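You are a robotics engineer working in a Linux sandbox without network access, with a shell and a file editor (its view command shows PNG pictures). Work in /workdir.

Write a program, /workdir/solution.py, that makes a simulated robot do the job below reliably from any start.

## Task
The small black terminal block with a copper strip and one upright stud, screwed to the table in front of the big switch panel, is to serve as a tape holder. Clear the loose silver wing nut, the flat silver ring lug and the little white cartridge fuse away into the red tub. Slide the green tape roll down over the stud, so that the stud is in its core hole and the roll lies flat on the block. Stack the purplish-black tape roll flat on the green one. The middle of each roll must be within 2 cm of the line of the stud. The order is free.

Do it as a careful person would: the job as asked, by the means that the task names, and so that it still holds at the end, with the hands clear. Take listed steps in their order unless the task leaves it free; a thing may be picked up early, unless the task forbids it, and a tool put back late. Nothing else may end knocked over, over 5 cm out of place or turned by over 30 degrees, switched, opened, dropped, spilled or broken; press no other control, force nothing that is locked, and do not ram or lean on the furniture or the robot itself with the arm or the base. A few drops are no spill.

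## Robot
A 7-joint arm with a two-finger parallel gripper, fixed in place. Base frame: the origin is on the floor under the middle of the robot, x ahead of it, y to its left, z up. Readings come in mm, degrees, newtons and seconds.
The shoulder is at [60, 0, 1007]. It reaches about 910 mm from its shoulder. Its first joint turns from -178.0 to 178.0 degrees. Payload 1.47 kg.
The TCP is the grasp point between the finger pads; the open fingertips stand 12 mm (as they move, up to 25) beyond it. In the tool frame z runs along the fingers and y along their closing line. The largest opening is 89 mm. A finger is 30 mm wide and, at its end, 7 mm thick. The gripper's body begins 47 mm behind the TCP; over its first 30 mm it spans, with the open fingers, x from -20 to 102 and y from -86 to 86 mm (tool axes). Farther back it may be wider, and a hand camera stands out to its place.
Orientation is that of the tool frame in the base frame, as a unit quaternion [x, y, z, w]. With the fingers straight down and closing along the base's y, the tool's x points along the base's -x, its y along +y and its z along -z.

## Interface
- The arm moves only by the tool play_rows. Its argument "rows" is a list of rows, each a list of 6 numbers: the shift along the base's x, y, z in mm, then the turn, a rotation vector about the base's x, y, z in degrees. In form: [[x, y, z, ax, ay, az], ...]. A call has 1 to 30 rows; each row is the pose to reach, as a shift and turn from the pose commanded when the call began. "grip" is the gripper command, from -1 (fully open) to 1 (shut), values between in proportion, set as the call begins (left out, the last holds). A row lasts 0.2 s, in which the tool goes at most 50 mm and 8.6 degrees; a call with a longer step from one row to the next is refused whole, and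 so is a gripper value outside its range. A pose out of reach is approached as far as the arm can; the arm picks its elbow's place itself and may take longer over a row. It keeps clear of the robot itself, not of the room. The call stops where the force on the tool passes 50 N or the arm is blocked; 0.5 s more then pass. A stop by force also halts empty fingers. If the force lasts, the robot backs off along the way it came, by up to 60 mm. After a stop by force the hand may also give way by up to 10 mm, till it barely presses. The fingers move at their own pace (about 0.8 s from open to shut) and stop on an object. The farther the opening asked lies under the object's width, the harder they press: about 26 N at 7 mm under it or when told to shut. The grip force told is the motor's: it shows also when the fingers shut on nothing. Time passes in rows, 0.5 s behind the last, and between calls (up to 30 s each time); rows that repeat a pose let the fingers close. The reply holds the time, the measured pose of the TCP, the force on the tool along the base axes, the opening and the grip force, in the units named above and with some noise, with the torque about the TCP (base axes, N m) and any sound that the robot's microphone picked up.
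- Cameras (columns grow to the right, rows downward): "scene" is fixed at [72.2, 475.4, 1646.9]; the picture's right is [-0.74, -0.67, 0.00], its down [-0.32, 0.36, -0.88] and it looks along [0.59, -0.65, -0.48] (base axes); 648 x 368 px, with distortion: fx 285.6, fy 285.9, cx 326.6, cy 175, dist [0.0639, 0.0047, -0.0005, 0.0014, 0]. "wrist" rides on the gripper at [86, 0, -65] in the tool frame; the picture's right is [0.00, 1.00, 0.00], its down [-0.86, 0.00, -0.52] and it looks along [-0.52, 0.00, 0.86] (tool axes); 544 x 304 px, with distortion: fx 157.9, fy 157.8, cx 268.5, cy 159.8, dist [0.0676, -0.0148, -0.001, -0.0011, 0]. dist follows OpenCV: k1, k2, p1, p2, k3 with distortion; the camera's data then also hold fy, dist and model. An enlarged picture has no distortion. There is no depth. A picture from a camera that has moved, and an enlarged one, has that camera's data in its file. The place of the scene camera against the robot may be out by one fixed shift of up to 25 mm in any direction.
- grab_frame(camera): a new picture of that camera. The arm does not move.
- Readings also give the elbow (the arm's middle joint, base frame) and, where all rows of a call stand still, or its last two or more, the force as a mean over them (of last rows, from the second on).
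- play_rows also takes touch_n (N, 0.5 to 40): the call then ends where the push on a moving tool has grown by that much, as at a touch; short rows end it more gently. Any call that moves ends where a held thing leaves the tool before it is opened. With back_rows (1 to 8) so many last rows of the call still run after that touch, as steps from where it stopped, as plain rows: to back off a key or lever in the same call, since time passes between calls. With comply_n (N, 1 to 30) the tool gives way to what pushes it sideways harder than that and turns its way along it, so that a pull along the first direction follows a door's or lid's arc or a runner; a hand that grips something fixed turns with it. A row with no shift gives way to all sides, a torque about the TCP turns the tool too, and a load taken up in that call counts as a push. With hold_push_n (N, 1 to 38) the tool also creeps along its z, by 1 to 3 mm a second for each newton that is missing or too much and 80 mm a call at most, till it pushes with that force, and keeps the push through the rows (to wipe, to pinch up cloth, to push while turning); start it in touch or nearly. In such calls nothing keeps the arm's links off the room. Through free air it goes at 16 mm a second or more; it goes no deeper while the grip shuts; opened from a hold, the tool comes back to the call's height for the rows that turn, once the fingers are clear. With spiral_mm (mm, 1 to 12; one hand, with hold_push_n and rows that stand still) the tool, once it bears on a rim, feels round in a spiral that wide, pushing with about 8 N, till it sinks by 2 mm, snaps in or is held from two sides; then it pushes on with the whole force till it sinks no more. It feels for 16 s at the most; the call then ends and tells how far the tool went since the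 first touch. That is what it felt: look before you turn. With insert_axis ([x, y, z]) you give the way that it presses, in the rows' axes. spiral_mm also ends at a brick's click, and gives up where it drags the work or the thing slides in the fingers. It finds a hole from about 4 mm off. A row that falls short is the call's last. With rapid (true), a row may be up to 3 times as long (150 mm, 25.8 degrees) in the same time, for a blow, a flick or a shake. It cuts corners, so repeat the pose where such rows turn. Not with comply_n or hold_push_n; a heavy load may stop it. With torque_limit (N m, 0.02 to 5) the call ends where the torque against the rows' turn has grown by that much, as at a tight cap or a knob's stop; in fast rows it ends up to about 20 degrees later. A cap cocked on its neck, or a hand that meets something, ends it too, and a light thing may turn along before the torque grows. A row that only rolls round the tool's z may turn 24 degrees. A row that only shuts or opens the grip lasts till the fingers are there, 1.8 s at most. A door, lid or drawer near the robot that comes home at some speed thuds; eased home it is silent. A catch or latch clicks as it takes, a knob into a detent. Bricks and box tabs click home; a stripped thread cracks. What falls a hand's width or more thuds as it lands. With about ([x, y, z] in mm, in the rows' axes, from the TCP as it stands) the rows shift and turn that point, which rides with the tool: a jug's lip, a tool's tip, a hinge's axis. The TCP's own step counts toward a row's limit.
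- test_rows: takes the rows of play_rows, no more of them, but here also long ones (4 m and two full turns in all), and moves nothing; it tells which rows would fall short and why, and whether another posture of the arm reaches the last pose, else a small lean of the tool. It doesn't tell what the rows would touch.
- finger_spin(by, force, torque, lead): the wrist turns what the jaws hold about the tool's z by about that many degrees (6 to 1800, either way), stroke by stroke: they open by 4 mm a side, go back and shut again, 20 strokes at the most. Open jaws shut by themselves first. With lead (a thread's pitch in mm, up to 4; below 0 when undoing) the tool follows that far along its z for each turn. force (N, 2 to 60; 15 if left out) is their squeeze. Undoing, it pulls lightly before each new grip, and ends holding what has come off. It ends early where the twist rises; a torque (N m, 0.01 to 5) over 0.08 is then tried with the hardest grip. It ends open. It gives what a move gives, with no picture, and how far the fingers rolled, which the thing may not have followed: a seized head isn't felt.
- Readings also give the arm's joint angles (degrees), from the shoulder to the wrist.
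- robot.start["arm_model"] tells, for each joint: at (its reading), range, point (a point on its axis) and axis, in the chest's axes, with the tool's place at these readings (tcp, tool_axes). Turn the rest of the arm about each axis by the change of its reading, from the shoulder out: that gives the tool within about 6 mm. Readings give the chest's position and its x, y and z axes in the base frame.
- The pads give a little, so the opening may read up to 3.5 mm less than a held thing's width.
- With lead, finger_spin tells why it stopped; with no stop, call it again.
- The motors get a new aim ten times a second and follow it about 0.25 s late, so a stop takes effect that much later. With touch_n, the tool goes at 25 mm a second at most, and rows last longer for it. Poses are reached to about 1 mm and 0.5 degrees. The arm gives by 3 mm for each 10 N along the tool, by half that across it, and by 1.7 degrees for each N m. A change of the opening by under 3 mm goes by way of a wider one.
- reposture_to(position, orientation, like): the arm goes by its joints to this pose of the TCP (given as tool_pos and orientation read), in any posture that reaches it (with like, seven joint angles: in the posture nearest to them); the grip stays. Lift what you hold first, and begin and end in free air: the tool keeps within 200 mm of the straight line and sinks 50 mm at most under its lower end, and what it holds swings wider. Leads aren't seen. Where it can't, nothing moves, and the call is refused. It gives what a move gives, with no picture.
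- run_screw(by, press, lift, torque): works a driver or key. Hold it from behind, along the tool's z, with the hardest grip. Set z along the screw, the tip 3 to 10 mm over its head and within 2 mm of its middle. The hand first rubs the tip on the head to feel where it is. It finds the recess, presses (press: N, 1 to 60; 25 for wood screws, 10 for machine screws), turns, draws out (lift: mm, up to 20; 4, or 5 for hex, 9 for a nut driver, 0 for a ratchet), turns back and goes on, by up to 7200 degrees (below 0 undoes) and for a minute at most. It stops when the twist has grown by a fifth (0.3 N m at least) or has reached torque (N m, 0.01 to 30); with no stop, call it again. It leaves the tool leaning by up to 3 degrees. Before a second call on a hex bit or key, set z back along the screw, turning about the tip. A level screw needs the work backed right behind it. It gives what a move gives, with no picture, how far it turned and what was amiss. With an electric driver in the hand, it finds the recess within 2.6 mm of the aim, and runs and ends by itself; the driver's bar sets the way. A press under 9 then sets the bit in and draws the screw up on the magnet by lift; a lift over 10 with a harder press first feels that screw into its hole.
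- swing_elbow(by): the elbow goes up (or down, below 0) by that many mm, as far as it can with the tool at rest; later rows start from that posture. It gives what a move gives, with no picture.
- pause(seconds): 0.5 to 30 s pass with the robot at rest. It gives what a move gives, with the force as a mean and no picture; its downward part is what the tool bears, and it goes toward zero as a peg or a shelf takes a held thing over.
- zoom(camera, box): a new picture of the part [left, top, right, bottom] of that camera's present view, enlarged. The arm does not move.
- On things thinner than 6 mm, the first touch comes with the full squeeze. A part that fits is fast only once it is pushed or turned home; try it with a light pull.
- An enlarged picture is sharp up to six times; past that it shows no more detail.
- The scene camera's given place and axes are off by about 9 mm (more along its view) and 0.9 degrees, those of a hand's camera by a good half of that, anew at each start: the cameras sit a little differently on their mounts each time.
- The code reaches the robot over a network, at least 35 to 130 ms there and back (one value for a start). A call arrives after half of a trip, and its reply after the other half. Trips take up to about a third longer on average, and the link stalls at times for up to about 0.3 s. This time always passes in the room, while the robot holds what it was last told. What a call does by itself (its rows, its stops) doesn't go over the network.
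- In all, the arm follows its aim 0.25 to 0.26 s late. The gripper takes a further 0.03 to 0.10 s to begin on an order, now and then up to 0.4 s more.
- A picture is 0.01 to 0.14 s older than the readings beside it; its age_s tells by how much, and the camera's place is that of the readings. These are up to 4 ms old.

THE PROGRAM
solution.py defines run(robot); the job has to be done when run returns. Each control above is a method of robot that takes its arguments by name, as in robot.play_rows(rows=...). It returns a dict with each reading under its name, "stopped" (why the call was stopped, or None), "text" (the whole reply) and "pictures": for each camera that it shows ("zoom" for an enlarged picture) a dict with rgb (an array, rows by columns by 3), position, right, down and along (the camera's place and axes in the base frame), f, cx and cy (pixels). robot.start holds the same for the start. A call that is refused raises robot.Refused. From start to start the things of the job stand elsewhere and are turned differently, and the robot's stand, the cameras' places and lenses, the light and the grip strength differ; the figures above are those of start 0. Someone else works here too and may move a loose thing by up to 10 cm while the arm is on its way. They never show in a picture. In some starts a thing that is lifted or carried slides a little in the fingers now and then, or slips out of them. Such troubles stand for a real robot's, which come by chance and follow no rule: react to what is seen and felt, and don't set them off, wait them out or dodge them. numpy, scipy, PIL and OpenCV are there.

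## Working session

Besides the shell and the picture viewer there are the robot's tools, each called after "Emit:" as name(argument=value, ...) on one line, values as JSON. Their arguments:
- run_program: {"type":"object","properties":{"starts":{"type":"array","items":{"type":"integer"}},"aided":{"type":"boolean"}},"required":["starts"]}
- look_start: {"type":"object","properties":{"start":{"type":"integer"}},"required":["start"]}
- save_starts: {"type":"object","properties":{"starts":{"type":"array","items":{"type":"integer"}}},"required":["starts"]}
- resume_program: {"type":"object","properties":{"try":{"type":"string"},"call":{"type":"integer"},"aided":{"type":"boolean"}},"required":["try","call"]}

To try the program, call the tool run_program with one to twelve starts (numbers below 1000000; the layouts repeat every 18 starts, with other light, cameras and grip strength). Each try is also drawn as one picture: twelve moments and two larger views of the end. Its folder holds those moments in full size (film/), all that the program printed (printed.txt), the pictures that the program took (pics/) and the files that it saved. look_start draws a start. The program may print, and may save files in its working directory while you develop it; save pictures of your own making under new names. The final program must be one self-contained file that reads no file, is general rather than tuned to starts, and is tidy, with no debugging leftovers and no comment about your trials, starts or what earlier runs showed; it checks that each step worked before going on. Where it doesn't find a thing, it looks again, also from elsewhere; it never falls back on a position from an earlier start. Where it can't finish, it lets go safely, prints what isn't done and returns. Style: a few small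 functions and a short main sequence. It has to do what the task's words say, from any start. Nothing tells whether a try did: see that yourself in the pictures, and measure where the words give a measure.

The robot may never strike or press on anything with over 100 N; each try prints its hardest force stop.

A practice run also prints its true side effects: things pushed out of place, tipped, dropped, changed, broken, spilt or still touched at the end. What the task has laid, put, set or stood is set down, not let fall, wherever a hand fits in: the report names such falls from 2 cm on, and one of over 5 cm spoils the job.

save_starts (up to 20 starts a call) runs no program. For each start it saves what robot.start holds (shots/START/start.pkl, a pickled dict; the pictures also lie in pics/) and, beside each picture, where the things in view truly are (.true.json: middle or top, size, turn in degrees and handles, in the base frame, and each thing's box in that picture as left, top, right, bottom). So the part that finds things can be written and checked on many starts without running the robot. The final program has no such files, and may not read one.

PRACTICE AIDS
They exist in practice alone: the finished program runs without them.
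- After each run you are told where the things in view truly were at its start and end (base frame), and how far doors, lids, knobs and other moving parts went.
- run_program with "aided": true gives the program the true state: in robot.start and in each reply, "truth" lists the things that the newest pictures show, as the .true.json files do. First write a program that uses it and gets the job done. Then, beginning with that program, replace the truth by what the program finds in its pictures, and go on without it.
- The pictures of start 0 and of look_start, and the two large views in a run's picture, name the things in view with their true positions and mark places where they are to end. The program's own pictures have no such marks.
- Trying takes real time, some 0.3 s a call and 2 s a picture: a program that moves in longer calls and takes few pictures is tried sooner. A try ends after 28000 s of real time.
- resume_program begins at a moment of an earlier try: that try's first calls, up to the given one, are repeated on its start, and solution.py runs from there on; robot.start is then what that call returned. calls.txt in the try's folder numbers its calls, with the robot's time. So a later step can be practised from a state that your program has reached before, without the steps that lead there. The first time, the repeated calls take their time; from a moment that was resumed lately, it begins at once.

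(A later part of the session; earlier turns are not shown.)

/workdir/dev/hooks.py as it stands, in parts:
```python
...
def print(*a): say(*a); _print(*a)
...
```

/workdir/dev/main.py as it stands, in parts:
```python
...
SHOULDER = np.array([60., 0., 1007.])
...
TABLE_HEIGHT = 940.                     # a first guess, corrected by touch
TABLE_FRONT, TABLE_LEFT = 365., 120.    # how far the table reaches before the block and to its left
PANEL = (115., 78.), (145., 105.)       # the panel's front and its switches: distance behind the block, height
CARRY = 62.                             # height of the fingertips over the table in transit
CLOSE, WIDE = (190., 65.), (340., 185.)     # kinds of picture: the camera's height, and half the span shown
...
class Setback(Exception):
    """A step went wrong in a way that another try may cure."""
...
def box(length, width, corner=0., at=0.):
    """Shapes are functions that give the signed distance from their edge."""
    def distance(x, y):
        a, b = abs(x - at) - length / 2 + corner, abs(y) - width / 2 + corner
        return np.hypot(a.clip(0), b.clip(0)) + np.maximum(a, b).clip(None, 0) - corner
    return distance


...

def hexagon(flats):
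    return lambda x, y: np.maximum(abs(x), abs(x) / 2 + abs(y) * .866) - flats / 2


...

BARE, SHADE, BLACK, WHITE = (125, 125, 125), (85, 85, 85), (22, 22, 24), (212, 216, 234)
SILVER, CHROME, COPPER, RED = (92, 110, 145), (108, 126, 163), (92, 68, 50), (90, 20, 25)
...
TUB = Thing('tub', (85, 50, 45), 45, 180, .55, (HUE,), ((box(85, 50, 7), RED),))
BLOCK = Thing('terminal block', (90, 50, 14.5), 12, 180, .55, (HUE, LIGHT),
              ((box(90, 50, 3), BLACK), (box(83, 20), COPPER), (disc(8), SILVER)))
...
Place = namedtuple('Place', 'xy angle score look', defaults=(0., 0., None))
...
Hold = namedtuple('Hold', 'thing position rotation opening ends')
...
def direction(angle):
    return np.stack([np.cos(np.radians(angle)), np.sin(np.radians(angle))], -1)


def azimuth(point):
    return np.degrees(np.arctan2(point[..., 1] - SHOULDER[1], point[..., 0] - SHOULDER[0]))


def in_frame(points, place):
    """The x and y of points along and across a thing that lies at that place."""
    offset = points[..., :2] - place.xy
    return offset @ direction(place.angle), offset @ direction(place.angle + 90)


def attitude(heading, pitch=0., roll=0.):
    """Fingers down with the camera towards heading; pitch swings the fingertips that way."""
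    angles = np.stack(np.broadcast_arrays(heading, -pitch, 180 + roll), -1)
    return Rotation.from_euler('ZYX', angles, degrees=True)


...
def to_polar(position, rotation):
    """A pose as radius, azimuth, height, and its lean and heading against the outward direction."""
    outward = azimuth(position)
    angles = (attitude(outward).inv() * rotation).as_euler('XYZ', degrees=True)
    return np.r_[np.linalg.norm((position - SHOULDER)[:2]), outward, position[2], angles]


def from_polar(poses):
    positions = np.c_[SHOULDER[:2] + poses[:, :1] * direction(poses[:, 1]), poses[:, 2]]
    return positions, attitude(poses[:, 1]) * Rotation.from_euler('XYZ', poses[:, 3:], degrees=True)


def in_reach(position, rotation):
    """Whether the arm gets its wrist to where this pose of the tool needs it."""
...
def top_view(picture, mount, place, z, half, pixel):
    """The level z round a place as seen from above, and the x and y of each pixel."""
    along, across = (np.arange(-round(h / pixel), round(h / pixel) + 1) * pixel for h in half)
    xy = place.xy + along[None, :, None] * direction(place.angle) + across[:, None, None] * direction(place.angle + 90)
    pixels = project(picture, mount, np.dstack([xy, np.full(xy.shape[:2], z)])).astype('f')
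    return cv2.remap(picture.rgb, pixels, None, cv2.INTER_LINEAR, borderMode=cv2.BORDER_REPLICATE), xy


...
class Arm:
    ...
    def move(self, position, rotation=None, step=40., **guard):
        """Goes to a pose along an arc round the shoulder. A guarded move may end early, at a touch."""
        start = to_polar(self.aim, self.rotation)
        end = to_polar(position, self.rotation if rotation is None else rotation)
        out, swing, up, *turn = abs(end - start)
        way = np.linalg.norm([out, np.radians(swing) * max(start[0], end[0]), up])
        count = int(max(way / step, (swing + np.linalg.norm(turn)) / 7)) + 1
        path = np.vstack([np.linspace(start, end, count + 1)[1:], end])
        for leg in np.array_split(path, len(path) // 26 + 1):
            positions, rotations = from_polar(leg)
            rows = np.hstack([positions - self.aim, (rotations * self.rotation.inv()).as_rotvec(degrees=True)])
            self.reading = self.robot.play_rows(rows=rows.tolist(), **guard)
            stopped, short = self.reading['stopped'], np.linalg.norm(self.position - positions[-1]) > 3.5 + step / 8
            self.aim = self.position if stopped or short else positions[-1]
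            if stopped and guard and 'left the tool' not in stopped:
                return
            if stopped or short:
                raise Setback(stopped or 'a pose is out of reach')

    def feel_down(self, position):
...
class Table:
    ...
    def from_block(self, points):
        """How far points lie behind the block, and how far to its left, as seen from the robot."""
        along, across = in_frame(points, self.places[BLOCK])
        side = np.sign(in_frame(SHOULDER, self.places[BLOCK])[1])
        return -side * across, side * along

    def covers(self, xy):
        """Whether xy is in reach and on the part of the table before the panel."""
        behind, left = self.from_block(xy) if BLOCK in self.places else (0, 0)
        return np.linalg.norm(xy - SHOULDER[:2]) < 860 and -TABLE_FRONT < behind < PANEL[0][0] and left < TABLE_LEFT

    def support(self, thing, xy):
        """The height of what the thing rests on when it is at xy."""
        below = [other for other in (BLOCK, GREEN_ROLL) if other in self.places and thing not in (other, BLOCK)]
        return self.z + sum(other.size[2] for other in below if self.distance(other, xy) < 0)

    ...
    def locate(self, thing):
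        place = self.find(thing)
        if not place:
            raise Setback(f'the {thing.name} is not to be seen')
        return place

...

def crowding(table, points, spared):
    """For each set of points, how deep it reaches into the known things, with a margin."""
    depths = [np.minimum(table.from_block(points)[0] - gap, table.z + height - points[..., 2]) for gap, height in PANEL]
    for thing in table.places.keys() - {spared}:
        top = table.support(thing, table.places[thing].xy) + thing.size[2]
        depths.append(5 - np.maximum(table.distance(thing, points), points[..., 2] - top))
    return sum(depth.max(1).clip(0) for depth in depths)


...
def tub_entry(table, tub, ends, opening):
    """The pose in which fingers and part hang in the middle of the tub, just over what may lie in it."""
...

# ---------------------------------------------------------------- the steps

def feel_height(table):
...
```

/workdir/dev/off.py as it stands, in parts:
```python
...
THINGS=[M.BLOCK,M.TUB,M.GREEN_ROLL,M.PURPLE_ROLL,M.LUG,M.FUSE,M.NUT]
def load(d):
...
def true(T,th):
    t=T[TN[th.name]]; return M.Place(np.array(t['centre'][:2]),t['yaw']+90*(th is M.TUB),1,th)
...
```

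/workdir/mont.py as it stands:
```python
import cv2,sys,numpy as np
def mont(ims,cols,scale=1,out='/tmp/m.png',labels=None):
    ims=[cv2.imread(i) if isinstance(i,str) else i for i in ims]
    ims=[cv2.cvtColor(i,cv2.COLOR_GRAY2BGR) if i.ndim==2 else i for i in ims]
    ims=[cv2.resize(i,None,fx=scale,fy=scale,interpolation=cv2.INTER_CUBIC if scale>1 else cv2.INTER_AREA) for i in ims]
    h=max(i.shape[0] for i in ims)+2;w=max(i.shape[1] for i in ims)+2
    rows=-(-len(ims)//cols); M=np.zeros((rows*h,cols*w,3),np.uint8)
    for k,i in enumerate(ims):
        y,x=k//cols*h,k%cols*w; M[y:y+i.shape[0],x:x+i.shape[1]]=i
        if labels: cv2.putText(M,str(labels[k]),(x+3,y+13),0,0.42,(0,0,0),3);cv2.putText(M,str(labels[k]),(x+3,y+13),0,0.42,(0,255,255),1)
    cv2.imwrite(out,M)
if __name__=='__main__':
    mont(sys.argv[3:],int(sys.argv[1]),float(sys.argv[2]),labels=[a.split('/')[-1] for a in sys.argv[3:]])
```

Emit:
run_program(starts=[58,42,47], aided=true)

```text
start 58: the program ran to its end; ended at 476 s after 317 calls; force stops 0; side effects: none; picture: runs/022_start58/film.png
truly, at the start (base frame, mm): wing nut middle [395.0, 394.0, 949.0], turned 171.0 degrees; dead cell tub middle [555.0, 42.0, 962.0], turned 112.0 degrees; ring lug middle [524.0, 571.0, 943.0], turned 38.0 degrees; cartridge fuse middle [456.0, 542.0, 943.0], turned 15.0 degrees; insulating tape middle [318.0, 491.0, 949.0], turned -86.0 degrees; terminal post middle [382.0, 594.0, 953.0], turned -45.0 degrees; tape roll middle [187.0, 433.0, 950.0], turned 171.0 degrees; AA cell middle [592.0, 351.0, 951.0], turned -45.0 degrees; test key middle [706.0, 239.0, 968.0], slid to -0.0 (shut 0.0, open 3.0)
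truly, at the end (base frame, mm): wing nut middle [549.0, 25.0, 954.0], turned -158.0 degrees; dead cell tub middle [555.0, 42.0, 962.0], turned 112.0 degrees; ring lug middle [573.0, 355.0, 962.0], turned 6.0 degrees; cartridge fuse middle [554.0, 42.0, 947.0], turned 22.0 degrees; insulating tape middle [382.0, 593.0, 964.0], turned -83.0 degrees; terminal post middle [382.0, 594.0, 953.0], turned -45.0 degrees; tape roll middle [382.0, 594.0, 984.0], turned 139.0 degrees; test key middle [706.0, 239.0, 968.0], slid to -0.0 (shut 0.0, open 3.0); AA cell middle [592.0, 351.0, 951.0], turned -45.0 degrees; cell tester middle [721.0, 283.0, 958.0], turned -45.0 degrees; AA cell middle [608.0, 368.0, 951.0], turned -45.0 degrees; cell tray middle [608.0, 368.0, 951.0], turned -45.0 degrees; minus contact middle [726.0, 327.0, 969.0], slid to -0.0 (shut 0.0, open 4.0); AA cell middle [624.0, 384.0, 951.0], turned -45.0 degrees
truly, parts that move: test key slides from 0 (shut) to 3 (open) mm: -0 at the start, -0 to -0 on the way, -0 at the end; plus contact slides from 0 (shut) to 0 (open) mm: -0 at the start, -0 to -0 on the way, -0 at the end; minus contact slides from 0 (shut) to 4 (open) mm: -0 at the start, -0 to -0 on the way, -0 at the end; main switch turns from 0 (shut) to 90 (open) degrees: 0 at the start, 0 to 0 on the way, 0 at the end; nav lamp switch turns from -15 (shut) to 15 (open) degrees: -15 at the start, -15 to -15 on the way, -15 at the end; blower switch turns from -15 (shut) to 15 (open) degrees: -15 at the start, -15 to -15 on the way, -15 at the end
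Setback: stopped in row 9: the held thing left the tool; the commanded pose is now the measured one
Setback: a pose is out of reach
Setback: the ring lug is not to be seen
Setback: the ring lug is not to be seen
Setback: the ring lug is not to be seen
Setback: stopped in row 7: the held thing left the tool; the commanded pose is now the measured one
Setback: stopped in row 7: the held thing left the tool; the commanded pose is now the measured one

start 42: the program ran to its end; ended at 250 s after 143 calls; force stops 0; side effects: none; picture: runs/022_start42/film.png
truly, at the start (base frame, mm): wing nut middle [513.0, -413.0, 949.0], turned -27.0 degrees; dead cell tub middle [572.0, -268.0, 962.0], turned 176.0 degrees; ring lug middle [699.0, -92.0, 943.0], turned 143.0 degrees; cartridge fuse middle [852.0, -137.0, 943.0], turned 19.0 degrees; insulating tape middle [620.0, -80.0, 949.0], turned -90.0 degrees; terminal post middle [790.0, -50.0, 953.0], turned -90.0 degrees; tape roll middle [687.0, -267.0, 950.0], turned 81.0 degrees
truly, at the end (base frame, mm): wing nut middle [572.0, -260.0, 966.0], turned -94.0 degrees; dead cell tub middle [572.0, -268.0, 962.0], turned 176.0 degrees; ring lug middle [571.0, -273.0, 947.0], turned 84.0 degrees; cartridge fuse middle [572.0, -274.0, 952.0], turned -93.0 degrees; insulating tape middle [790.0, -49.0, 964.0], turned -83.0 degrees; terminal post middle [790.0, -50.0, 953.0], turned -90.0 degrees; tape roll middle [790.0, -52.0, 984.0], turned 98.0 degrees; machine screw middle [772.0, -204.0, 948.0], turned -102.0 degrees; machine screw middle [774.0, -246.0, 948.0], turned -92.0 degrees; screw tray middle [790.0, -230.0, 951.0], turned -90.0 degrees; AA cell middle [767.0, -370.0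, 951.0], turned -90.0 degrees; machine screw middle [805.0, -204.0, 948.0], turned -82.0 degrees; machine screw middle [807.0, -246.0, 948.0], turned -72.0 degrees; AA cell middle [790.0, -370.0, 951.0], turned -90.0 degrees; cell tray middle [790.0, -370.0, 951.0], turned -90.0 degrees; AA cell middle [813.0, -370.0, 951.0], turned -90.0 degrees
truly, parts that move: main switch turns from 0 (shut) to 90 (open) degrees: 0 at the start, 0 to 0 on the way, 0 at the end; nav lamp switch turns from -15 (shut) to 15 (open) degrees: -15 at the start, -15 to -15 on the way, -15 at the end; blower switch turns from -15 (shut) to 15 (open) degrees: -15 at the start, -15 to -15 on the way, -15 at the end

start 47: the program ran to its end; ended at 254 s after 144 calls; force stops 0; side effects: none; picture: runs/022_start47/film.png
truly, at the start (base frame, mm): wing nut middle [500.0, -352.0, 949.0], turned -78.0 degrees; dead cell tub middle [609.0, -379.0, 962.0], turned 13.0 degrees; ring lug middle [481.0, -184.0, 943.0], turned -3.0 degrees; cartridge fuse middle [713.0, -28.0, 943.0], turned -146.0 degrees; insulating tape middle [633.0, -16.0, 949.0], turned 149.0 degrees; terminal post middle [790.0, 0.0, 953.0], turned -90.0 degrees; tape roll middle [561.0, -208.0, 950.0], turned -9.0 degrees
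truly, at the end (base frame, mm): wing nut middle [613.0, -399.0, 959.0], turned 105.0 degrees; dead cell tub middle [609.0, -379.0, 962.0], turned 13.0 degrees; ring lug middle [607.0, -369.0, 947.0], turned -77.0 degrees; cartridge fuse middle [608.0, -375.0, 953.0], turned 103.0 degrees; insulating tape middle [789.0, 0.0, 964.0], turned 149.0 degrees; terminal post middle [790.0, 0.0, 953.0], turned -90.0 degrees; tape roll middle [789.0, -1.0, 984.0], turned 10.0 degrees; AA cell middle [767.0, -320.0, 951.0], turned -90.0 degrees; AA cell middle [790.0, -320.0, 951.0], turned -90.0 degrees; test key middle [768.0, -480.0, 968.0], slid to -0.0 (shut 0.0, open 3.0); cell tray middle [790.0, -320.0, 951.0], turned -90.0 degrees; AA cell middle [813.0, -320.0, 951.0], turned -90.0 degrees; machine screw middle [774.0, -196.0, 948.0], turned -92.0 degrees; cell tester middle [810.0, -460.0, 958.0], turned -90.0 degrees; screw tray middle [790.0, -180.0, 951.0], turned -90.0 degrees; machine screw middle [772.0, -154.0, 948.0], turned -102.0 degrees
truly, parts that move: blower switch turns from -15 (shut) to 15 (open) degrees: -15 at the start, -15 to -15 on the way, -15 at the end; main switch turns from 0 (shut) to 90 (open) degrees: 0 at the start, 0 to 0 on the way, 0 at the end; nav lamp switch turns from -15 (shut) to 15 (open) degrees: -15 at the start, -15 to -15 on the way, -15 at the end; float switch turns from 0 (shut) to 35 (open) degrees: -0 at the start, -0 to -0 on the way, -0 at the end; test key slides from 0 (shut) to 3 (open) mm: -0 at the start, -0 to -0 on the way, -0 at the end
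```

```bash
cd /workdir; cut -c1-190 runs/022_start58/trace.txt | head -130; sed -n 40,75p runs/022_start58/calls.txt | cut -c1-260
```

```text
  sight 14 terminal block 0.79 [382.9 593.5] err [ 0.9 -0.5] -1 z953.0 tilt0 next 0.45 [155.1 788.1]
  [35 p14] inspect terminal block [382.9 593.5] -> ('0.78', '[382.4 592.3]', 135) err [ 0.4 -1.7] 0 z953.0 tilt0 
  shut 0.0 22.5 [ 368.1  609.4 1033.5]
  [39] feel 14.9 [ 0.7 -0.2 14.9] w 0.0
calib [-1.7 -1.2  3.7  0.2  0.3  0.2] z 939.9 err [-0.3 -0.3] 0 z953.0 tilt0
  sight 14 tub 0.83 [555.   42.5] err [0.  0.5] -2 z962.0 tilt0 next 0.32 [827.5  75. ]
  sight 14 green roll 0.88 [319.  491.2] err [1.  0.2] 0 z949.0 tilt0 next 0.26 [635.9 356.9]
  sight 14 purple roll 0.87 [187.7 432.8] err [ 0.7 -0.2] 0 z950.0 tilt0 next 0.33 [580.   52.5]
  sight 14 ring lug 0.75 [523.9 571.4] err [-0.1  0.4] 4 z943.0 tilt0 next 0.45 [477.3 471.5]
  sight 14 fuse 0.74 [456.6 542.3] err [0.6 0.3] -1 z943.0 tilt0 next 0.52 [ 73.  402.3]
  sight 14 wing nut 0.66 [395.5 392.4] err [ 0.5 -1.6] 41 z949.0 tilt0 next 0.54 [481.1 472.5]
  [51 p19] inspect tub [555.   42.5] -> ('0.90', '[555.5  41.4]', 23) err [ 0.5 -0.6] 1 z962.0 tilt0 
  changed 0
  [53 p20] inspect ring lug [523.9 571.4] -> ('0.82', '[524.1 570.7]', 397) err [ 0.1 -0.3] -1 z943.0 tilt0 
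  choose ring lug [533.7 577.9 945. ] hpr [  36.9   20.  -180. ] az 51 cost 16.0 crowd 0.0
  [57] feel 5.3 [-1.2  0.7  5.3] w 17.3
  shut 10.1 28.0 [525.6 573.4 968.8]
   !! call 60 stopped in row 9: the held thing left the tool; the commanded pose is now the me [585.0, 311.9, 1035.1]
Setback: stopped in row 9: the held thing left the tool; the commanded pose is now the measured one
Setback: a pose is out of reach
  [67 p21] inspect tub [555.5  41.4] -> ('0.90', '[555.5  41.4]', 23) err [ 0.5 -0.6] 1 z962.0 tilt0 
  changed 0
  [69 p22] inspect ring lug [593.  315.4] -> None  
  sight 1 ring lug 0.45 [478.2 472.6] err [-94.8 117.6] 115 z962.0 tilt177 next 0.42 [717.8 278.8]
  sight 14 ring lug 0.44 [715.3 280.6] err [142.3 -74.4] -59 z962.0 tilt177 next 0.43 [506.6 456.2]
Setback: the ring lug is not to be seen
  [107 p38] inspect tub [555.5  41.4] -> ('0.90', '[555.   41.2]', 23) err [-0.  -0.8] 1 z962.0 tilt0 
  changed 0
  sight 14 ring lug 0.47 [477.3 471.5] err [-95.7 116.5] 116 z962.0 tilt177 next 0.44 [716.  275.8]
  [140 p53] inspect ring lug [477.3 471.5] -> None  
Setback: the ring lug is not to be seen
  [145 p54] inspect tub [555.   41.2] -> ('0.90', '[555.5  41.4]', 23) err [ 0.5 -0.6] 1 z962.0 tilt0 
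  changed 0
  sight 14 ring lug 0.44 [478.5 472.8] err [-94.5 117.8] 121 z962.0 tilt177 next 0.43 [726.  270.6]
Setback: the ring lug is not to be seen
  [181 p69] inspect tub [555.5  41.4] -> ('0.89', '[555.3  42. ]', 23) err [ 0.3 -0. ] 1 z962.0 tilt0 
  changed 0
  [183 p70] inspect fuse [456.6 542.3] -> ('0.78', '[456.3 542.2]', 196) err [0.3 0.2] 1 z943.0 tilt0 
  choose fuse [465.9 544.9 943.8] hpr [  15.8   15.  -180. ] az 53 cost 3.0 crowd 0.0
  [187] feel 5.4 [-0.  -0.7  5.4] w 17.8
  shut 6.7 27.1 [459.6 542.4 968.3]
  [191 p71] inspect tub [555.3  42. ] -> ('0.90', '[555.3  42. ]', 23) err [ 0.3 -0. ] 1 z962.0 tilt0 
  choose tub [562.4  45.  955.8] hpr [ 22.8  15.  180. ] az 5 cost 6.0 crowd 0.0
  [193] feel -0.5 [-0.   0.6 -0.5] w 6.0
  [198 p72] inspect tub [555.3  42. ] -> ('0.90', '[554.7  41.7]', 23) err [-0.3 -0.3] 1 z962.0 tilt0 
  changed 1165
  [200 p73] inspect tub [554.7  41.7] -> ('0.90', '[555.   41.2]', 23) err [-0.  -0.8] 1 z962.0 tilt0 
  changed 0
  [202 p74] inspect wing nut [395.5 392.4] -> ('0.87', '[395.2 393.9]', 169) err [ 0.2 -0.1] -2 z949.0 tilt0 
  choose wing nut [419.7 389.4 943.8] hpr [ -10.5  -15.  -180. ] az 47 cost 3.0 crowd 0.0
  [206] feel 5.4 [-0.3  0.1  5.4] w 13.9
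  shut 3.2 24.7 [426.6 387.7 968.1]
  [210 p75] inspect tub [555.   41.2] -> ('0.90', '[555.   41.2]', 23) err [-0.  -0.8] 1 z962.0 tilt0 
  choose tub [565.4  45.6 955.8] hpr [ 22.8 -15.  180. ] az 5 cost 6.0 crowd 0.0
  [212] feel -0.2 [ 0.9 -0.4 -0.2] w 3.0
  [217 p76] inspect tub [555.   41.2] -> ('0.90', '[555.   41.2]', 23) err [-0.  -0.8] 1 z962.0 tilt0 
  changed 2234
  [219 p77] inspect green roll [319.  491.2] -> ('0.94', '[318.7 490.6]', 62) err [ 0.7 -0.4] 0 z949.0 tilt0 
  choose green roll [318.7 490.6 945.5] hpr [ 60.  10. 180.] az 62 cost 2.0 crowd 0.0
  [223] feel -1.0 [ 0.6  0.2 -1. ] w 82.0
  shut 61.4 27.9 [317.5 487.7 965.6]
  [227] feel 8.2 [ 0.7 -0.2  8.2] w 61.4
  [232 p78] inspect green roll [381.7 593.7] -> ('0.88', '[382.4 592.6]', 62) err [ 0.4 -0.4] -0 z964.0 tilt0 
  [234 p79] inspect green roll [381.7 593.7] -> ('0.88', '[382.4 592.6]', 62) err [ 0.4 -0.4] -0 z964.0 tilt0 
  [236 p80] inspect purple roll [187.7 432.8] -> ('0.90', '[186.9 432.4]', 74) err [-0.1 -0.6] -0 z950.0 tilt0 
  choose purple roll [186.9 432.4 945.5] hpr [ 70.  10. 180.] az 74 cost 2.0 crowd 0.0
  [240] feel 0.3 [-0.2  0.3  0.3] w 81.5
  shut 58.8 27.8 [185.5 429.3 966.7]
   !! call 242 stopped in row 7: the held thing left the tool; the commanded pose is now the me [185.6, 429.0, 1028.7]
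Setback: stopped in row 7: the held thing left the tool; the commanded pose is now the measured one
  shut 0.0 19.9 [ 185.5  429.1 1028.7]
  [247 p81] inspect green roll [381.7 593.7] -> ('0.88', '[382.4 592.6]', 62) err [ 0.4 -0.4] -0 z964.0 tilt0 
  [249 p82] inspect purple roll [186.8 432.6] -> ('0.91', '[192.5 436.1]', 74) err [0.5 0.1] -0 z950.0 tilt0 
  choose purple roll [192.5 436.1 945.5] hpr [ 70.  10. 180.] az 73 cost 2.0 crowd 0.0
  [253] feel 0.4 [ 0.3 -0.2  0.4] w 82.1
  shut 57.3 27.4 [191.5 432.4 966.5]
   !! call 255 stopped in row 7: the held thing left the tool; the commanded pose is now the me [191.2, 432.3, 1028.1]
Setback: stopped in row 7: the held thing left the tool; the commanded pose is now the measured one
  [260 p83] inspect green roll [381.7 593.7] -> ('0.88', '[381.9 592.9]', 62) err [-0.1 -0.1] -0 z964.0 tilt0 
  [262 p84] inspect purple roll [192.5 435.8] -> ('0.90', '[194.9 428.6]', 73) err [-0.1 -0.4] 0 z950.0 tilt0 
  choose purple roll [194.9 428.6 945.5] hpr [ 70.  10. 180.] az 73 cost 2.0 crowd 0.0
  [266] feel -0.3 [-0.2 -0.3 -0.3] w 81.4
  shut 58.5 27.4 [193.6 424.8 966. ]
  [270] feel 8.6 [-0.1  0.   8.6] w 58.5
  [275 p85] inspect purple roll [381.7 593.7] -> ('0.69', '[382.2 593.4]', 62) err [ 0.2 -0.6] -0 z984.0 tilt0 
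  [277 p86] inspect tub [555.   41.2] -> ('0.90', '[555.   41.2]', 23) err [-0.  -0.8] 1 z962.0 tilt0 
  changed 3262
  sight 14 ring lug 0.46 [477.3 471.5] err [-95.7 116.5] 116 z962.0 tilt177 next 0.44 [518.4 512.1]
  [313 p101] inspect ring lug [477.3 471.5] -> None  
  [315 p102] inspect tub [555.   41.2] -> ('0.90', '[555.5  41.4]', 23) err [ 0.5 -0.6] 1 z962.0 tilt0 
END [('ring lug', [573.0, 355.0, 962.0], 177), ('cartridge fuse', [554.0, 42.0, 947.0], 0), ('wing nut', [549.0, 25.0, 954.0], 75), ('dead cell tub', [555.0, 42.0, 962.0], 0), ('terminal pos
move err rms [0.7 0.8 0.6] joints [ -67.5  -47.2  -51.7   50.4  -29.5   30.1  -87.1 1182.4] [  74.    44.6   55.1  139.8   31.7   97.1   98.7 1305.6]
cpu 31
40 55.1 s play_rows
41 56.7 s play_rows
42 58.2 s play_rows
43 58.3 s zoom
44 61.9 s play_rows
45 61.9 s zoom
46 65.7 s play_rows
47 65.8 s zoom
48 69.3 s play_rows
49 69.4 s zoom
50 84.7 s play_rows
51 84.8 s zoom
52 88.6 s play_rows
53 88.7 s zoom
54 90.2 s play_rows
55 91.7 s play_rows
56 95.1 s play_rows
57 98.4 s play_rows
58 99.5 s play_rows
59 101.5 s play_rows
60 103.8 s play_rows
61 104.5 s play_rows
62 105.5 s play_rows
63 106.3 s play_rows
64 107.2 s play_rows
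65 108.8 s play_rows
66 111.4 s play_rows
67 111.4 s zoom
68 114.0 s play_rows
69 114.1 s zoom
70 116.0 s play_rows
71 116.0 s zoom
72 119.9 s play_rows
73 119.9 s zoom
74 120.9 s swing_elbow
75 122.7 s play_rows
```

View /workdir/runs/022_start58/film.png

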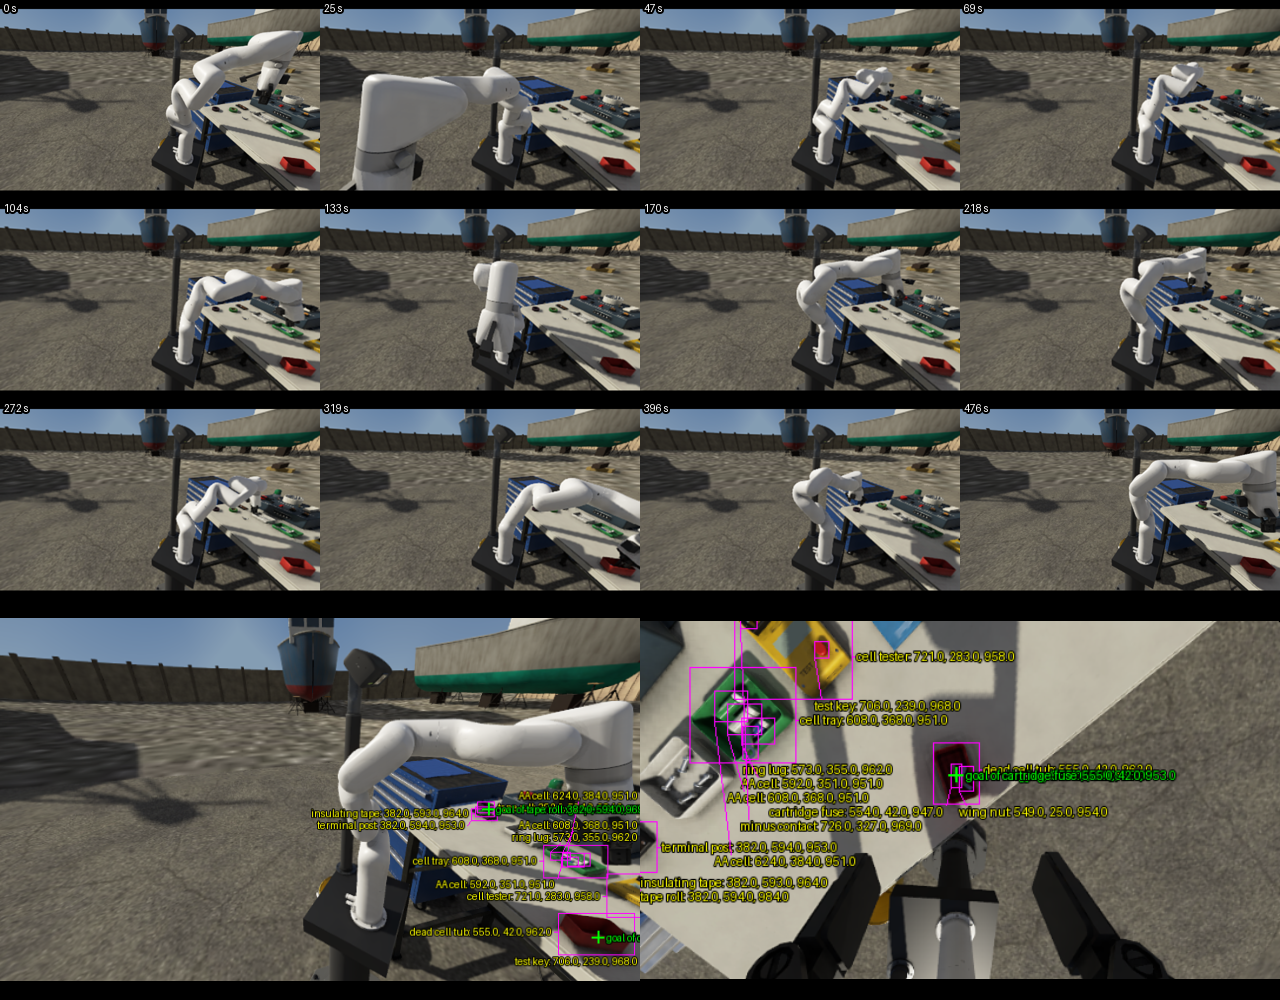

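```bash
cd /workdir/dev; cat > tm.py <<'E'
from off import *
import cv2
ims=[]
for d in sys.argv[1:]:
    t,P,T,L=load(d); b=true(T,M.BLOCK); side=np.sign(M.in_frame(M.SHOULDER,b)[1])
    ang=b.angle if side<0 else b.angle+180      # along = to the right, across = behind
    c=M.Place(b.xy+250*M.direction(ang)-130*M.direction(ang+90),ang)
    best=None
    for p in P:
        rgb,xy=M.top_view(p,t.mount,c,t.z,(480,320),1.5); dist=np.linalg.norm(xy-p.aim,axis=-1)
        if best is None: best,out=dist,rgb.copy()
        m=dist<best; out[m]=rgb[m]; best=np.minimum(best,dist)
    out=out[::-1,:,::-1].copy()
    for bh in range(-400,151,50):
        y=int((320-(bh+130))/1.5); cv2.line(out,(0,y),(out.shape[1],y),(0,255,255) if bh%100==0 else (0,120,120),1) if bh in(0,-50,-100,-350) else None; cv2.putText(out,str(bh),(0,y),0,.35,(0,0,255))
    for r in range(-200,701,100): cv2.putText(out,str(r),(int((480+r-250)/1.5),10),0,.35,(0,0,255))
    ims.append(out)
cv2.imwrite('/tmp/m.png',np.vstack([np.hstack(ims[i:i+2]) for i in range(0,len(ims),2)]))
E
python3 tm.py ../runs/022_start58 ../runs/022_start42 ../runs/022_start47 ../runs/020_start30
```

```text
(no output)
```

View /tmp/m.png

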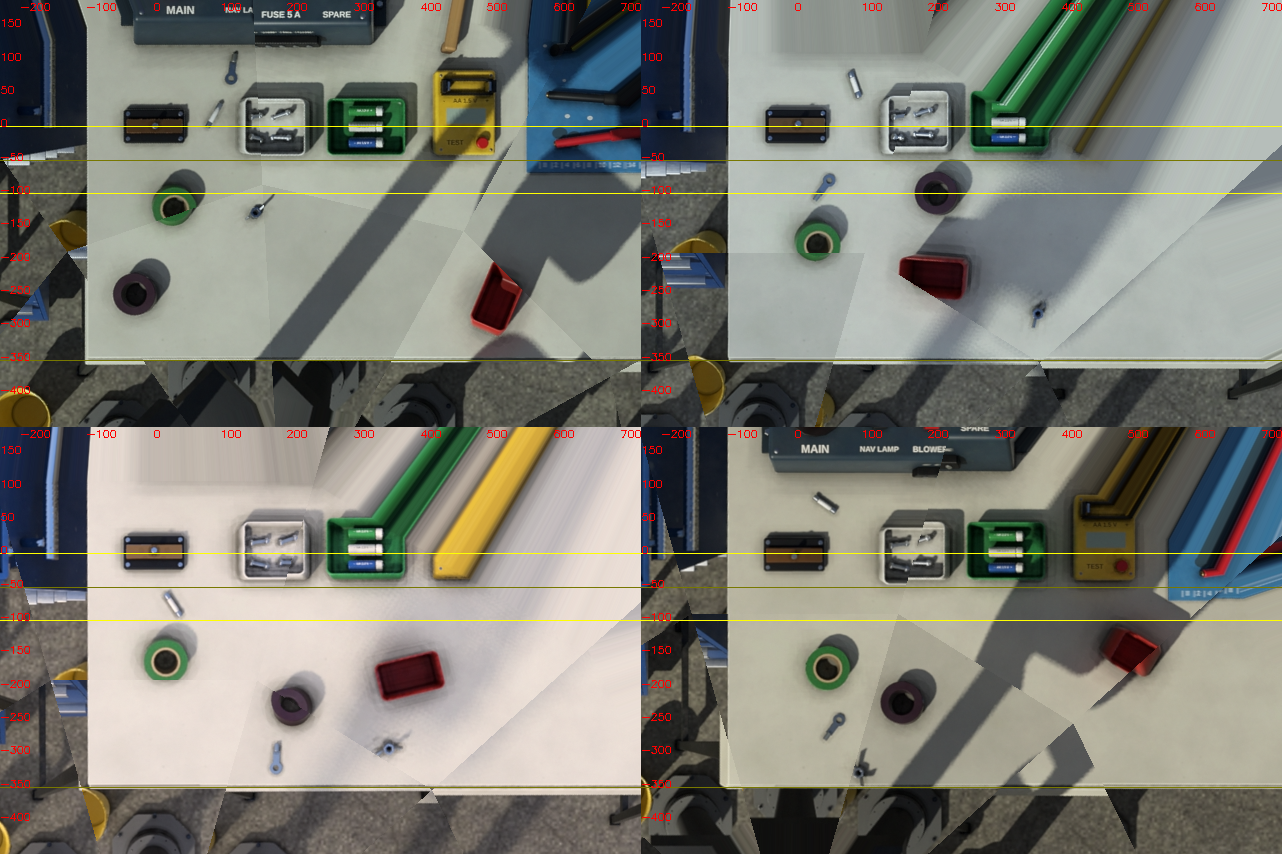

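```bash
cd /workdir/dev; cp main.py main_v3.py; python3 - <<'E'
s=open('main.py').read()
def rep(a,b):
    global s
    assert s.count(a)==1,(s.count(a),a)
    s=s.replace(a,b)
rep("""TABLE_FRONT, TABLE_LEFT = 365., 120.    # how far the table reaches before the block and to its left
PANEL = (115., 78.), (145., 105.)       # the panel's front and its switches: distance behind the block, height
""","")
rep('''def hexagon(flats):''','''def area(left, right, front, back):
    return lambda x, y: box(right - left, back - front, at=(left + right) / 2)(x, y - (front + back) / 2)


def hexagon(flats):''')
rep('''BARE, SHADE, BLACK, WHITE =''','''# The bench, measured from the block as the robot sees it: the free table top, and fixtures with their heights.
TABLE_TOP = area(-100, 900, -352, 120)
PANEL, SWITCHES, TRAYS = area(-100, 900, 120, 300), area(-100, 900, 150, 300), area(127, 900, -45, 45)
FIXTURES = (PANEL, 73), (SWITCHES, 100), (TRAYS, 22)

BARE, SHADE, BLACK, WHITE =''')
rep('''        """How far points lie behind the block, and how far to its left, as seen from the robot."""
        along, across = in_frame(points, self.places[BLOCK])
        side = np.sign(in_frame(SHOULDER, self.places[BLOCK])[1])
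        return -side * across, side * along

    def covers(self, xy):
        """Whether xy is in reach and on the part of the table before the panel."""
        behind, left = self.from_block(xy) if BLOCK in self.places else (0, 0)
        return np.linalg.norm(xy - SHOULDER[:2]) < 860 and -TABLE_FRONT < behind < PANEL[0][0] and left < TABLE_LEFT
''','''        """How far points lie to the right of the block and behind it, as seen from the robot."""
        block = self.places[BLOCK]
        return np.multiply(in_frame(points, block), -np.sign(in_frame(SHOULDER, block)[1]))

    def covers(self, xy):
        """Whether xy is in reach and on the table before the panel."""
        on_table = BLOCK not in self.places or TABLE_TOP(*self.from_block(xy)) < 10
        return on_table and np.linalg.norm(xy - SHOULDER[:2]) < 860

    def obstacles(self, points, spared):
        """For each fixture and known thing, how far points lie outside its outline, and the height of its top."""
        for shape, height in FIXTURES:
            yield shape(*self.from_block(points)), self.z + height
        for thing in self.places.keys() - spared:
            yield self.distance(thing, points), self.support(thing, self.places[thing].xy) + thing.size[2]
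''')
rep('''def crowding(table, points, spared):
    """For each set of points, how deep it reaches into the known things, with a margin."""
    depths = [np.minimum(table.from_block(points)[0] - gap, table.z + height - points[..., 2]) for gap, height in PANEL]
    for thing in table.places.keys() - {spared}:
        top = table.support(thing, table.places[thing].xy) + thing.size[2]
        depths.append(5 - np.maximum(table.distance(thing, points), points[..., 2] - top))
    return sum(depth.max(1).clip(0) for depth in depths)
''','''def crowding(table, points, thing):
    """For each set of points, how deep it reaches into all but that thing, with a margin."""
    return sum((5 - np.maximum(distance, points[..., 2] - top)).max(1).clip(0)
               for distance, top in table.obstacles(points, {thing}))
''')
rep('''# ---------------------------------------------------------------- the steps
''','''def waypoint(table, hold, goal):
    """The point by way of which a load passes over the barest table, where it can be picked up again if it slips."""
    start, end = (np.r_[np.linalg.norm(xy - SHOULDER[:2]), azimuth(xy)] for xy in (table.places[hold.thing].xy, goal))
    radii = np.linspace(380, max(start[0], end[0], 380), 20)
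    swings = np.linspace(min(start[1], end[1]) - 15, max(start[1], end[1]) + 15, 30)
    vias = np.array(list(product(radii, swings)))
    arcs = np.concatenate([np.linspace(start, vias, 20), np.linspace(vias, end, 20)])
    paths = SHOULDER[:2] + arcs[..., :1] * direction(arcs[..., 1])
    clearances = [-TABLE_TOP(*table.from_block(paths)), *(gap for gap, _ in table.obstacles(paths, {hold.thing}))]
    risks = 1 + 8 * (1 - np.min(clearances, 0) / 50).clip(0, 1)
    return paths[20, np.argmin((risks[1:] * np.linalg.norm(np.diff(paths, axis=0), axis=2)).sum(0))]


# ---------------------------------------------------------------- the steps
''')
open('main.py','w').write(s)
E
grep -n "def stow" -A18 main.py; grep -n "def stack" -A20 main.py
```

```text
629:def stow(table, part):
630-    """Sets a part down in the tub, unless it has slipped into it on an earlier try."""
631-    arm, floor = table.arm, table.tub_floor()
632-    if changed(floor, table.floors.get(part, floor)) and not table.find(part):
633-        return
634-    hold = pick_up(table, part)
635-    table.floors[part] = floor
636-    opening = max(arm.opening + 3.3, 11)
637-    position, rotation = tub_entry(table, table.locate(TUB), hold.ends, opening)
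638-    arm.move(position + (CARRY - 10) * UP, rotation)
639-    if arm.feel_down(position) > 11:
640-        raise Setback(f'the {part.name} did not go down into the tub')
641-    let_go(table, opening)
642-    if not changed(table.tub_floor(), floor):
643-        raise Setback(f'the {part.name} does not show in the tub')
644-    del table.places[part]
645-
646-
647-def on_block(table, roll):
658:def stack(table, roll):
659-    """Sets a roll down flat on the line of the stud: the green one on the block, the purple one on the green."""
660-    if any(seated(table, top) for top in ROLLS[ROLLS.index(roll):]):
661-        return
662-    if roll is PURPLE_ROLL and not on_block(table, roll):
663-        stack(table, GREEN_ROLL)
664-    arm, stud, hold = table.arm, table.places[BLOCK].xy, pick_up(table, roll)
665-    rotation = Rotation.from_euler('z', azimuth(stud) - heading_of(hold.rotation), degrees=True) * hold.rotation
666-    lift = table.support(roll, stud) - table.support(roll, table.places[roll].xy)
667-    position = np.r_[stud - rotation.apply(fingertips(roll))[:2], hold.position[2] + lift]
668-    arm.move(np.r_[position[:2], arm.position[2]], rotation)
669-    if not 1 < arm.feel_down(position - 8 * UP) < 26:
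670-        raise Setback(f'the {roll.name} did not come down on its seat')
671-    let_go(table, hold.opening)
672-    if not seated(table, roll):
673-        raise Setback(f'the {roll.name} is off the line of the stud')
674-
675-
676-def withdraw(table):
677-    """Leaves the hand high over the tub."""
678-    table.look(table.locate(TUB).xy, WIDE)
```

```bash
cd /workdir/dev; python3 - <<'E'
s=open('main.py').read()
def rep(a,b):
    global s
    assert s.count(a)==1,(s.count(a),a)
    s=s.replace(a,b)
i=s.index('def waypoint'); j=s.index('# ---------------------------------------------------------------- the steps')
s=s[:i]+'''def waypoint(table, goal):
    """The pose by way of which the load gets to goal over bare table, where it can be picked up again if it slips."""
    arm = table.arm
    start, end = to_polar(arm.aim, arm.rotation), to_polar(np.r_[goal, arm.aim[2]], arm.rotation)
    swings = np.linspace(min(start[1], end[1]) - 15, max(start[1], end[1]) + 15, 30)
    vias = np.array([[radius, swing, *start[2:]] for radius in range(380, 800, 20) for swing in swings])
    vias = np.vstack([start, vias[in_reach(*from_polar(vias))]])
    arcs = np.concatenate([np.linspace(start, vias, 20), np.linspace(vias, end, 20)])
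    paths = SHOULDER[:2] + arcs[..., :1] * direction(arcs[..., 1])
    gaps = [-TABLE_TOP(*table.from_block(paths)), *(gap for gap, _ in table.obstacles(paths, {arm.hold.thing}))]
    risks = 1 + 8 * (1 - np.min(gaps, 0) / 50).clip(0, 1)
    best = np.argmin((risks[1:] * np.linalg.norm(np.diff(paths, axis=0), axis=2)).sum(0))
    return [poses[int(best)] for poses in from_polar(vias)]


'''+s[j:]
rep('''    position, rotation = tub_entry(table, table.locate(TUB), hold.ends, opening)
''','''    arm.move(*waypoint(table, table.places[TUB].xy))
    position, rotation = tub_entry(table, table.locate(TUB), hold.ends, opening)
''')
rep('''    arm.move(np.r_[position[:2], arm.position[2]], rotation)
    if not 1 <''','''    arm.move(*waypoint(table, stud))
    arm.move(np.r_[position[:2], arm.aim[2]], rotation)
    if not 1 <''')
rep('''            self.aim = self.position if stopped or short else positions[-1]
            if stopped and guard and 'left the tool' not in stopped:
                return
            if stopped or short:
                raise Setback(stopped or 'a pose is out of reach')
''','''            touched = stopped and guard and 'left the tool' not in stopped
            if (stopped or short) and not touched:
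                self.reading = self.robot.pause(seconds=.5)
            self.aim = self.position if stopped or short else positions[-1]
            if touched:
                return
            if stopped or short:
                raise Setback(stopped or 'a pose is out of reach')
''')
open('main.py','w').write(s)
E
cat > tr.py <<'E'
from off import *
import cv2,types,time
ims=[]
for d in sys.argv[1:]:
    t,P,T,L=load(d); b=true(T,M.BLOCK); side=np.sign(M.in_frame(M.SHOULDER,b)[1])
    ang=b.angle if side<0 else b.angle+180
    c=M.Place(b.xy+250*M.direction(ang)-130*M.direction(ang+90),ang); best=None
    for p in P:
        rgb,xy=M.top_view(p,t.mount,c,t.z,(400,260),2); dist=np.linalg.norm(xy-p.aim,axis=-1)
        if best is None: best,out=dist,rgb.copy()
        m=dist<best; out[m]=rgb[m]; best=np.minimum(best,dist)
    out=out[::-1,:,::-1].copy()
    t.places={th:true(T,th) for th in THINGS}
    for th,col in zip((*M.PARTS,*M.ROLLS),((255,0,0),(255,255,0),(0,128,255),(0,255,0),(255,0,255))):
        pos=np.r_[t.places[th].xy,1030]; rot=M.attitude(M.azimuth(pos),25); goal=t.places[M.TUB if th in M.PARTS else M.BLOCK].xy
        t.arm=types.SimpleNamespace(aim=pos,rotation=rot,hold=M.Hold(th,0,0,0,0)); t0=time.time()
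        v,r=M.waypoint(t,goal)
        a=[M.to_polar(q,rot) for q in (pos,v,np.r_[goal,0])]
        path=M.from_polar(np.vstack([np.linspace(a[0],a[1],20),np.linspace(a[1],a[2],20)]))[0]
        x,y=M.in_frame(path,c); cv2.polylines(out,[np.c_[(x+400)/2,(260-y)/2].astype('i')],False,col,1)
        del t.places[th]
    cv2.putText(out,d.split('_')[-1],(5,12),0,.4,(0,0,255)); ims.append(out)
print(time.time()-t0)
cv2.imwrite('/tmp/m.png',np.vstack([np.hstack(ims[i:i+3]) for i in range(0,len(ims),3)]))
E
python3 tr.py ../runs/022_start* ../runs/020_start{26,27,29,30,31,33} ../runs/021_start{36,37,41}
```

```text
0.00907754898071289
```

View /tmp/m.png

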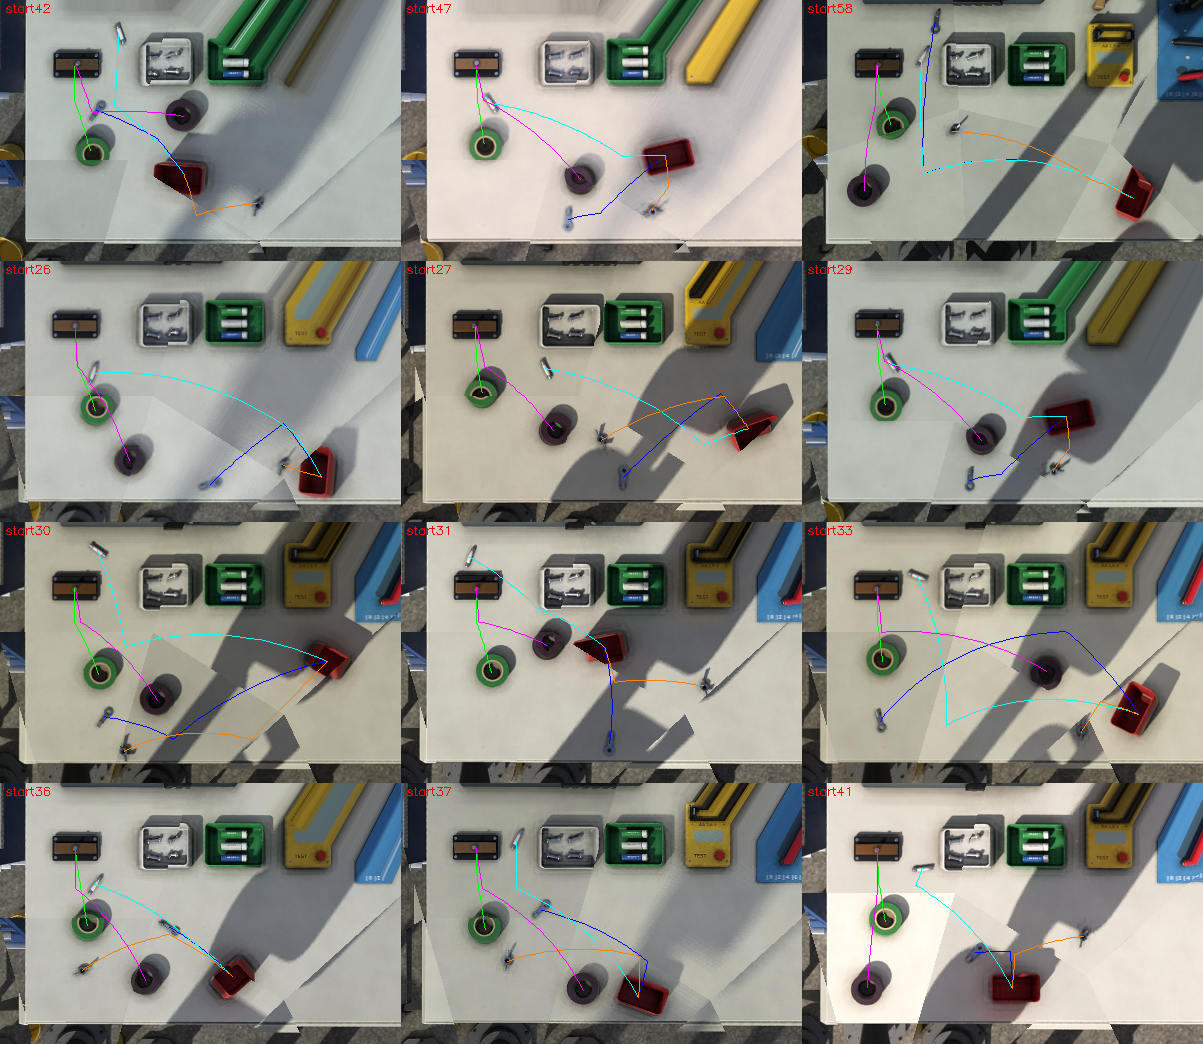

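```bash
cd /workdir/dev; python3 - <<'E'
s=open('main.py').read()
a="risks = 1 + 8 * (1 - np.min(gaps, 0) / 50).clip(0, 1)"
assert a in s
s=s.replace(a,"risks = 1 + 10 * np.exp(-np.min(gaps, 0).clip(-15) / 15)")
open('main.py','w').write(s)
E
python3 tr.py ../runs/020_start{30,31,33}; cat main.py hooks.py > ../solution.py
```

```text
0.008812904357910156
```

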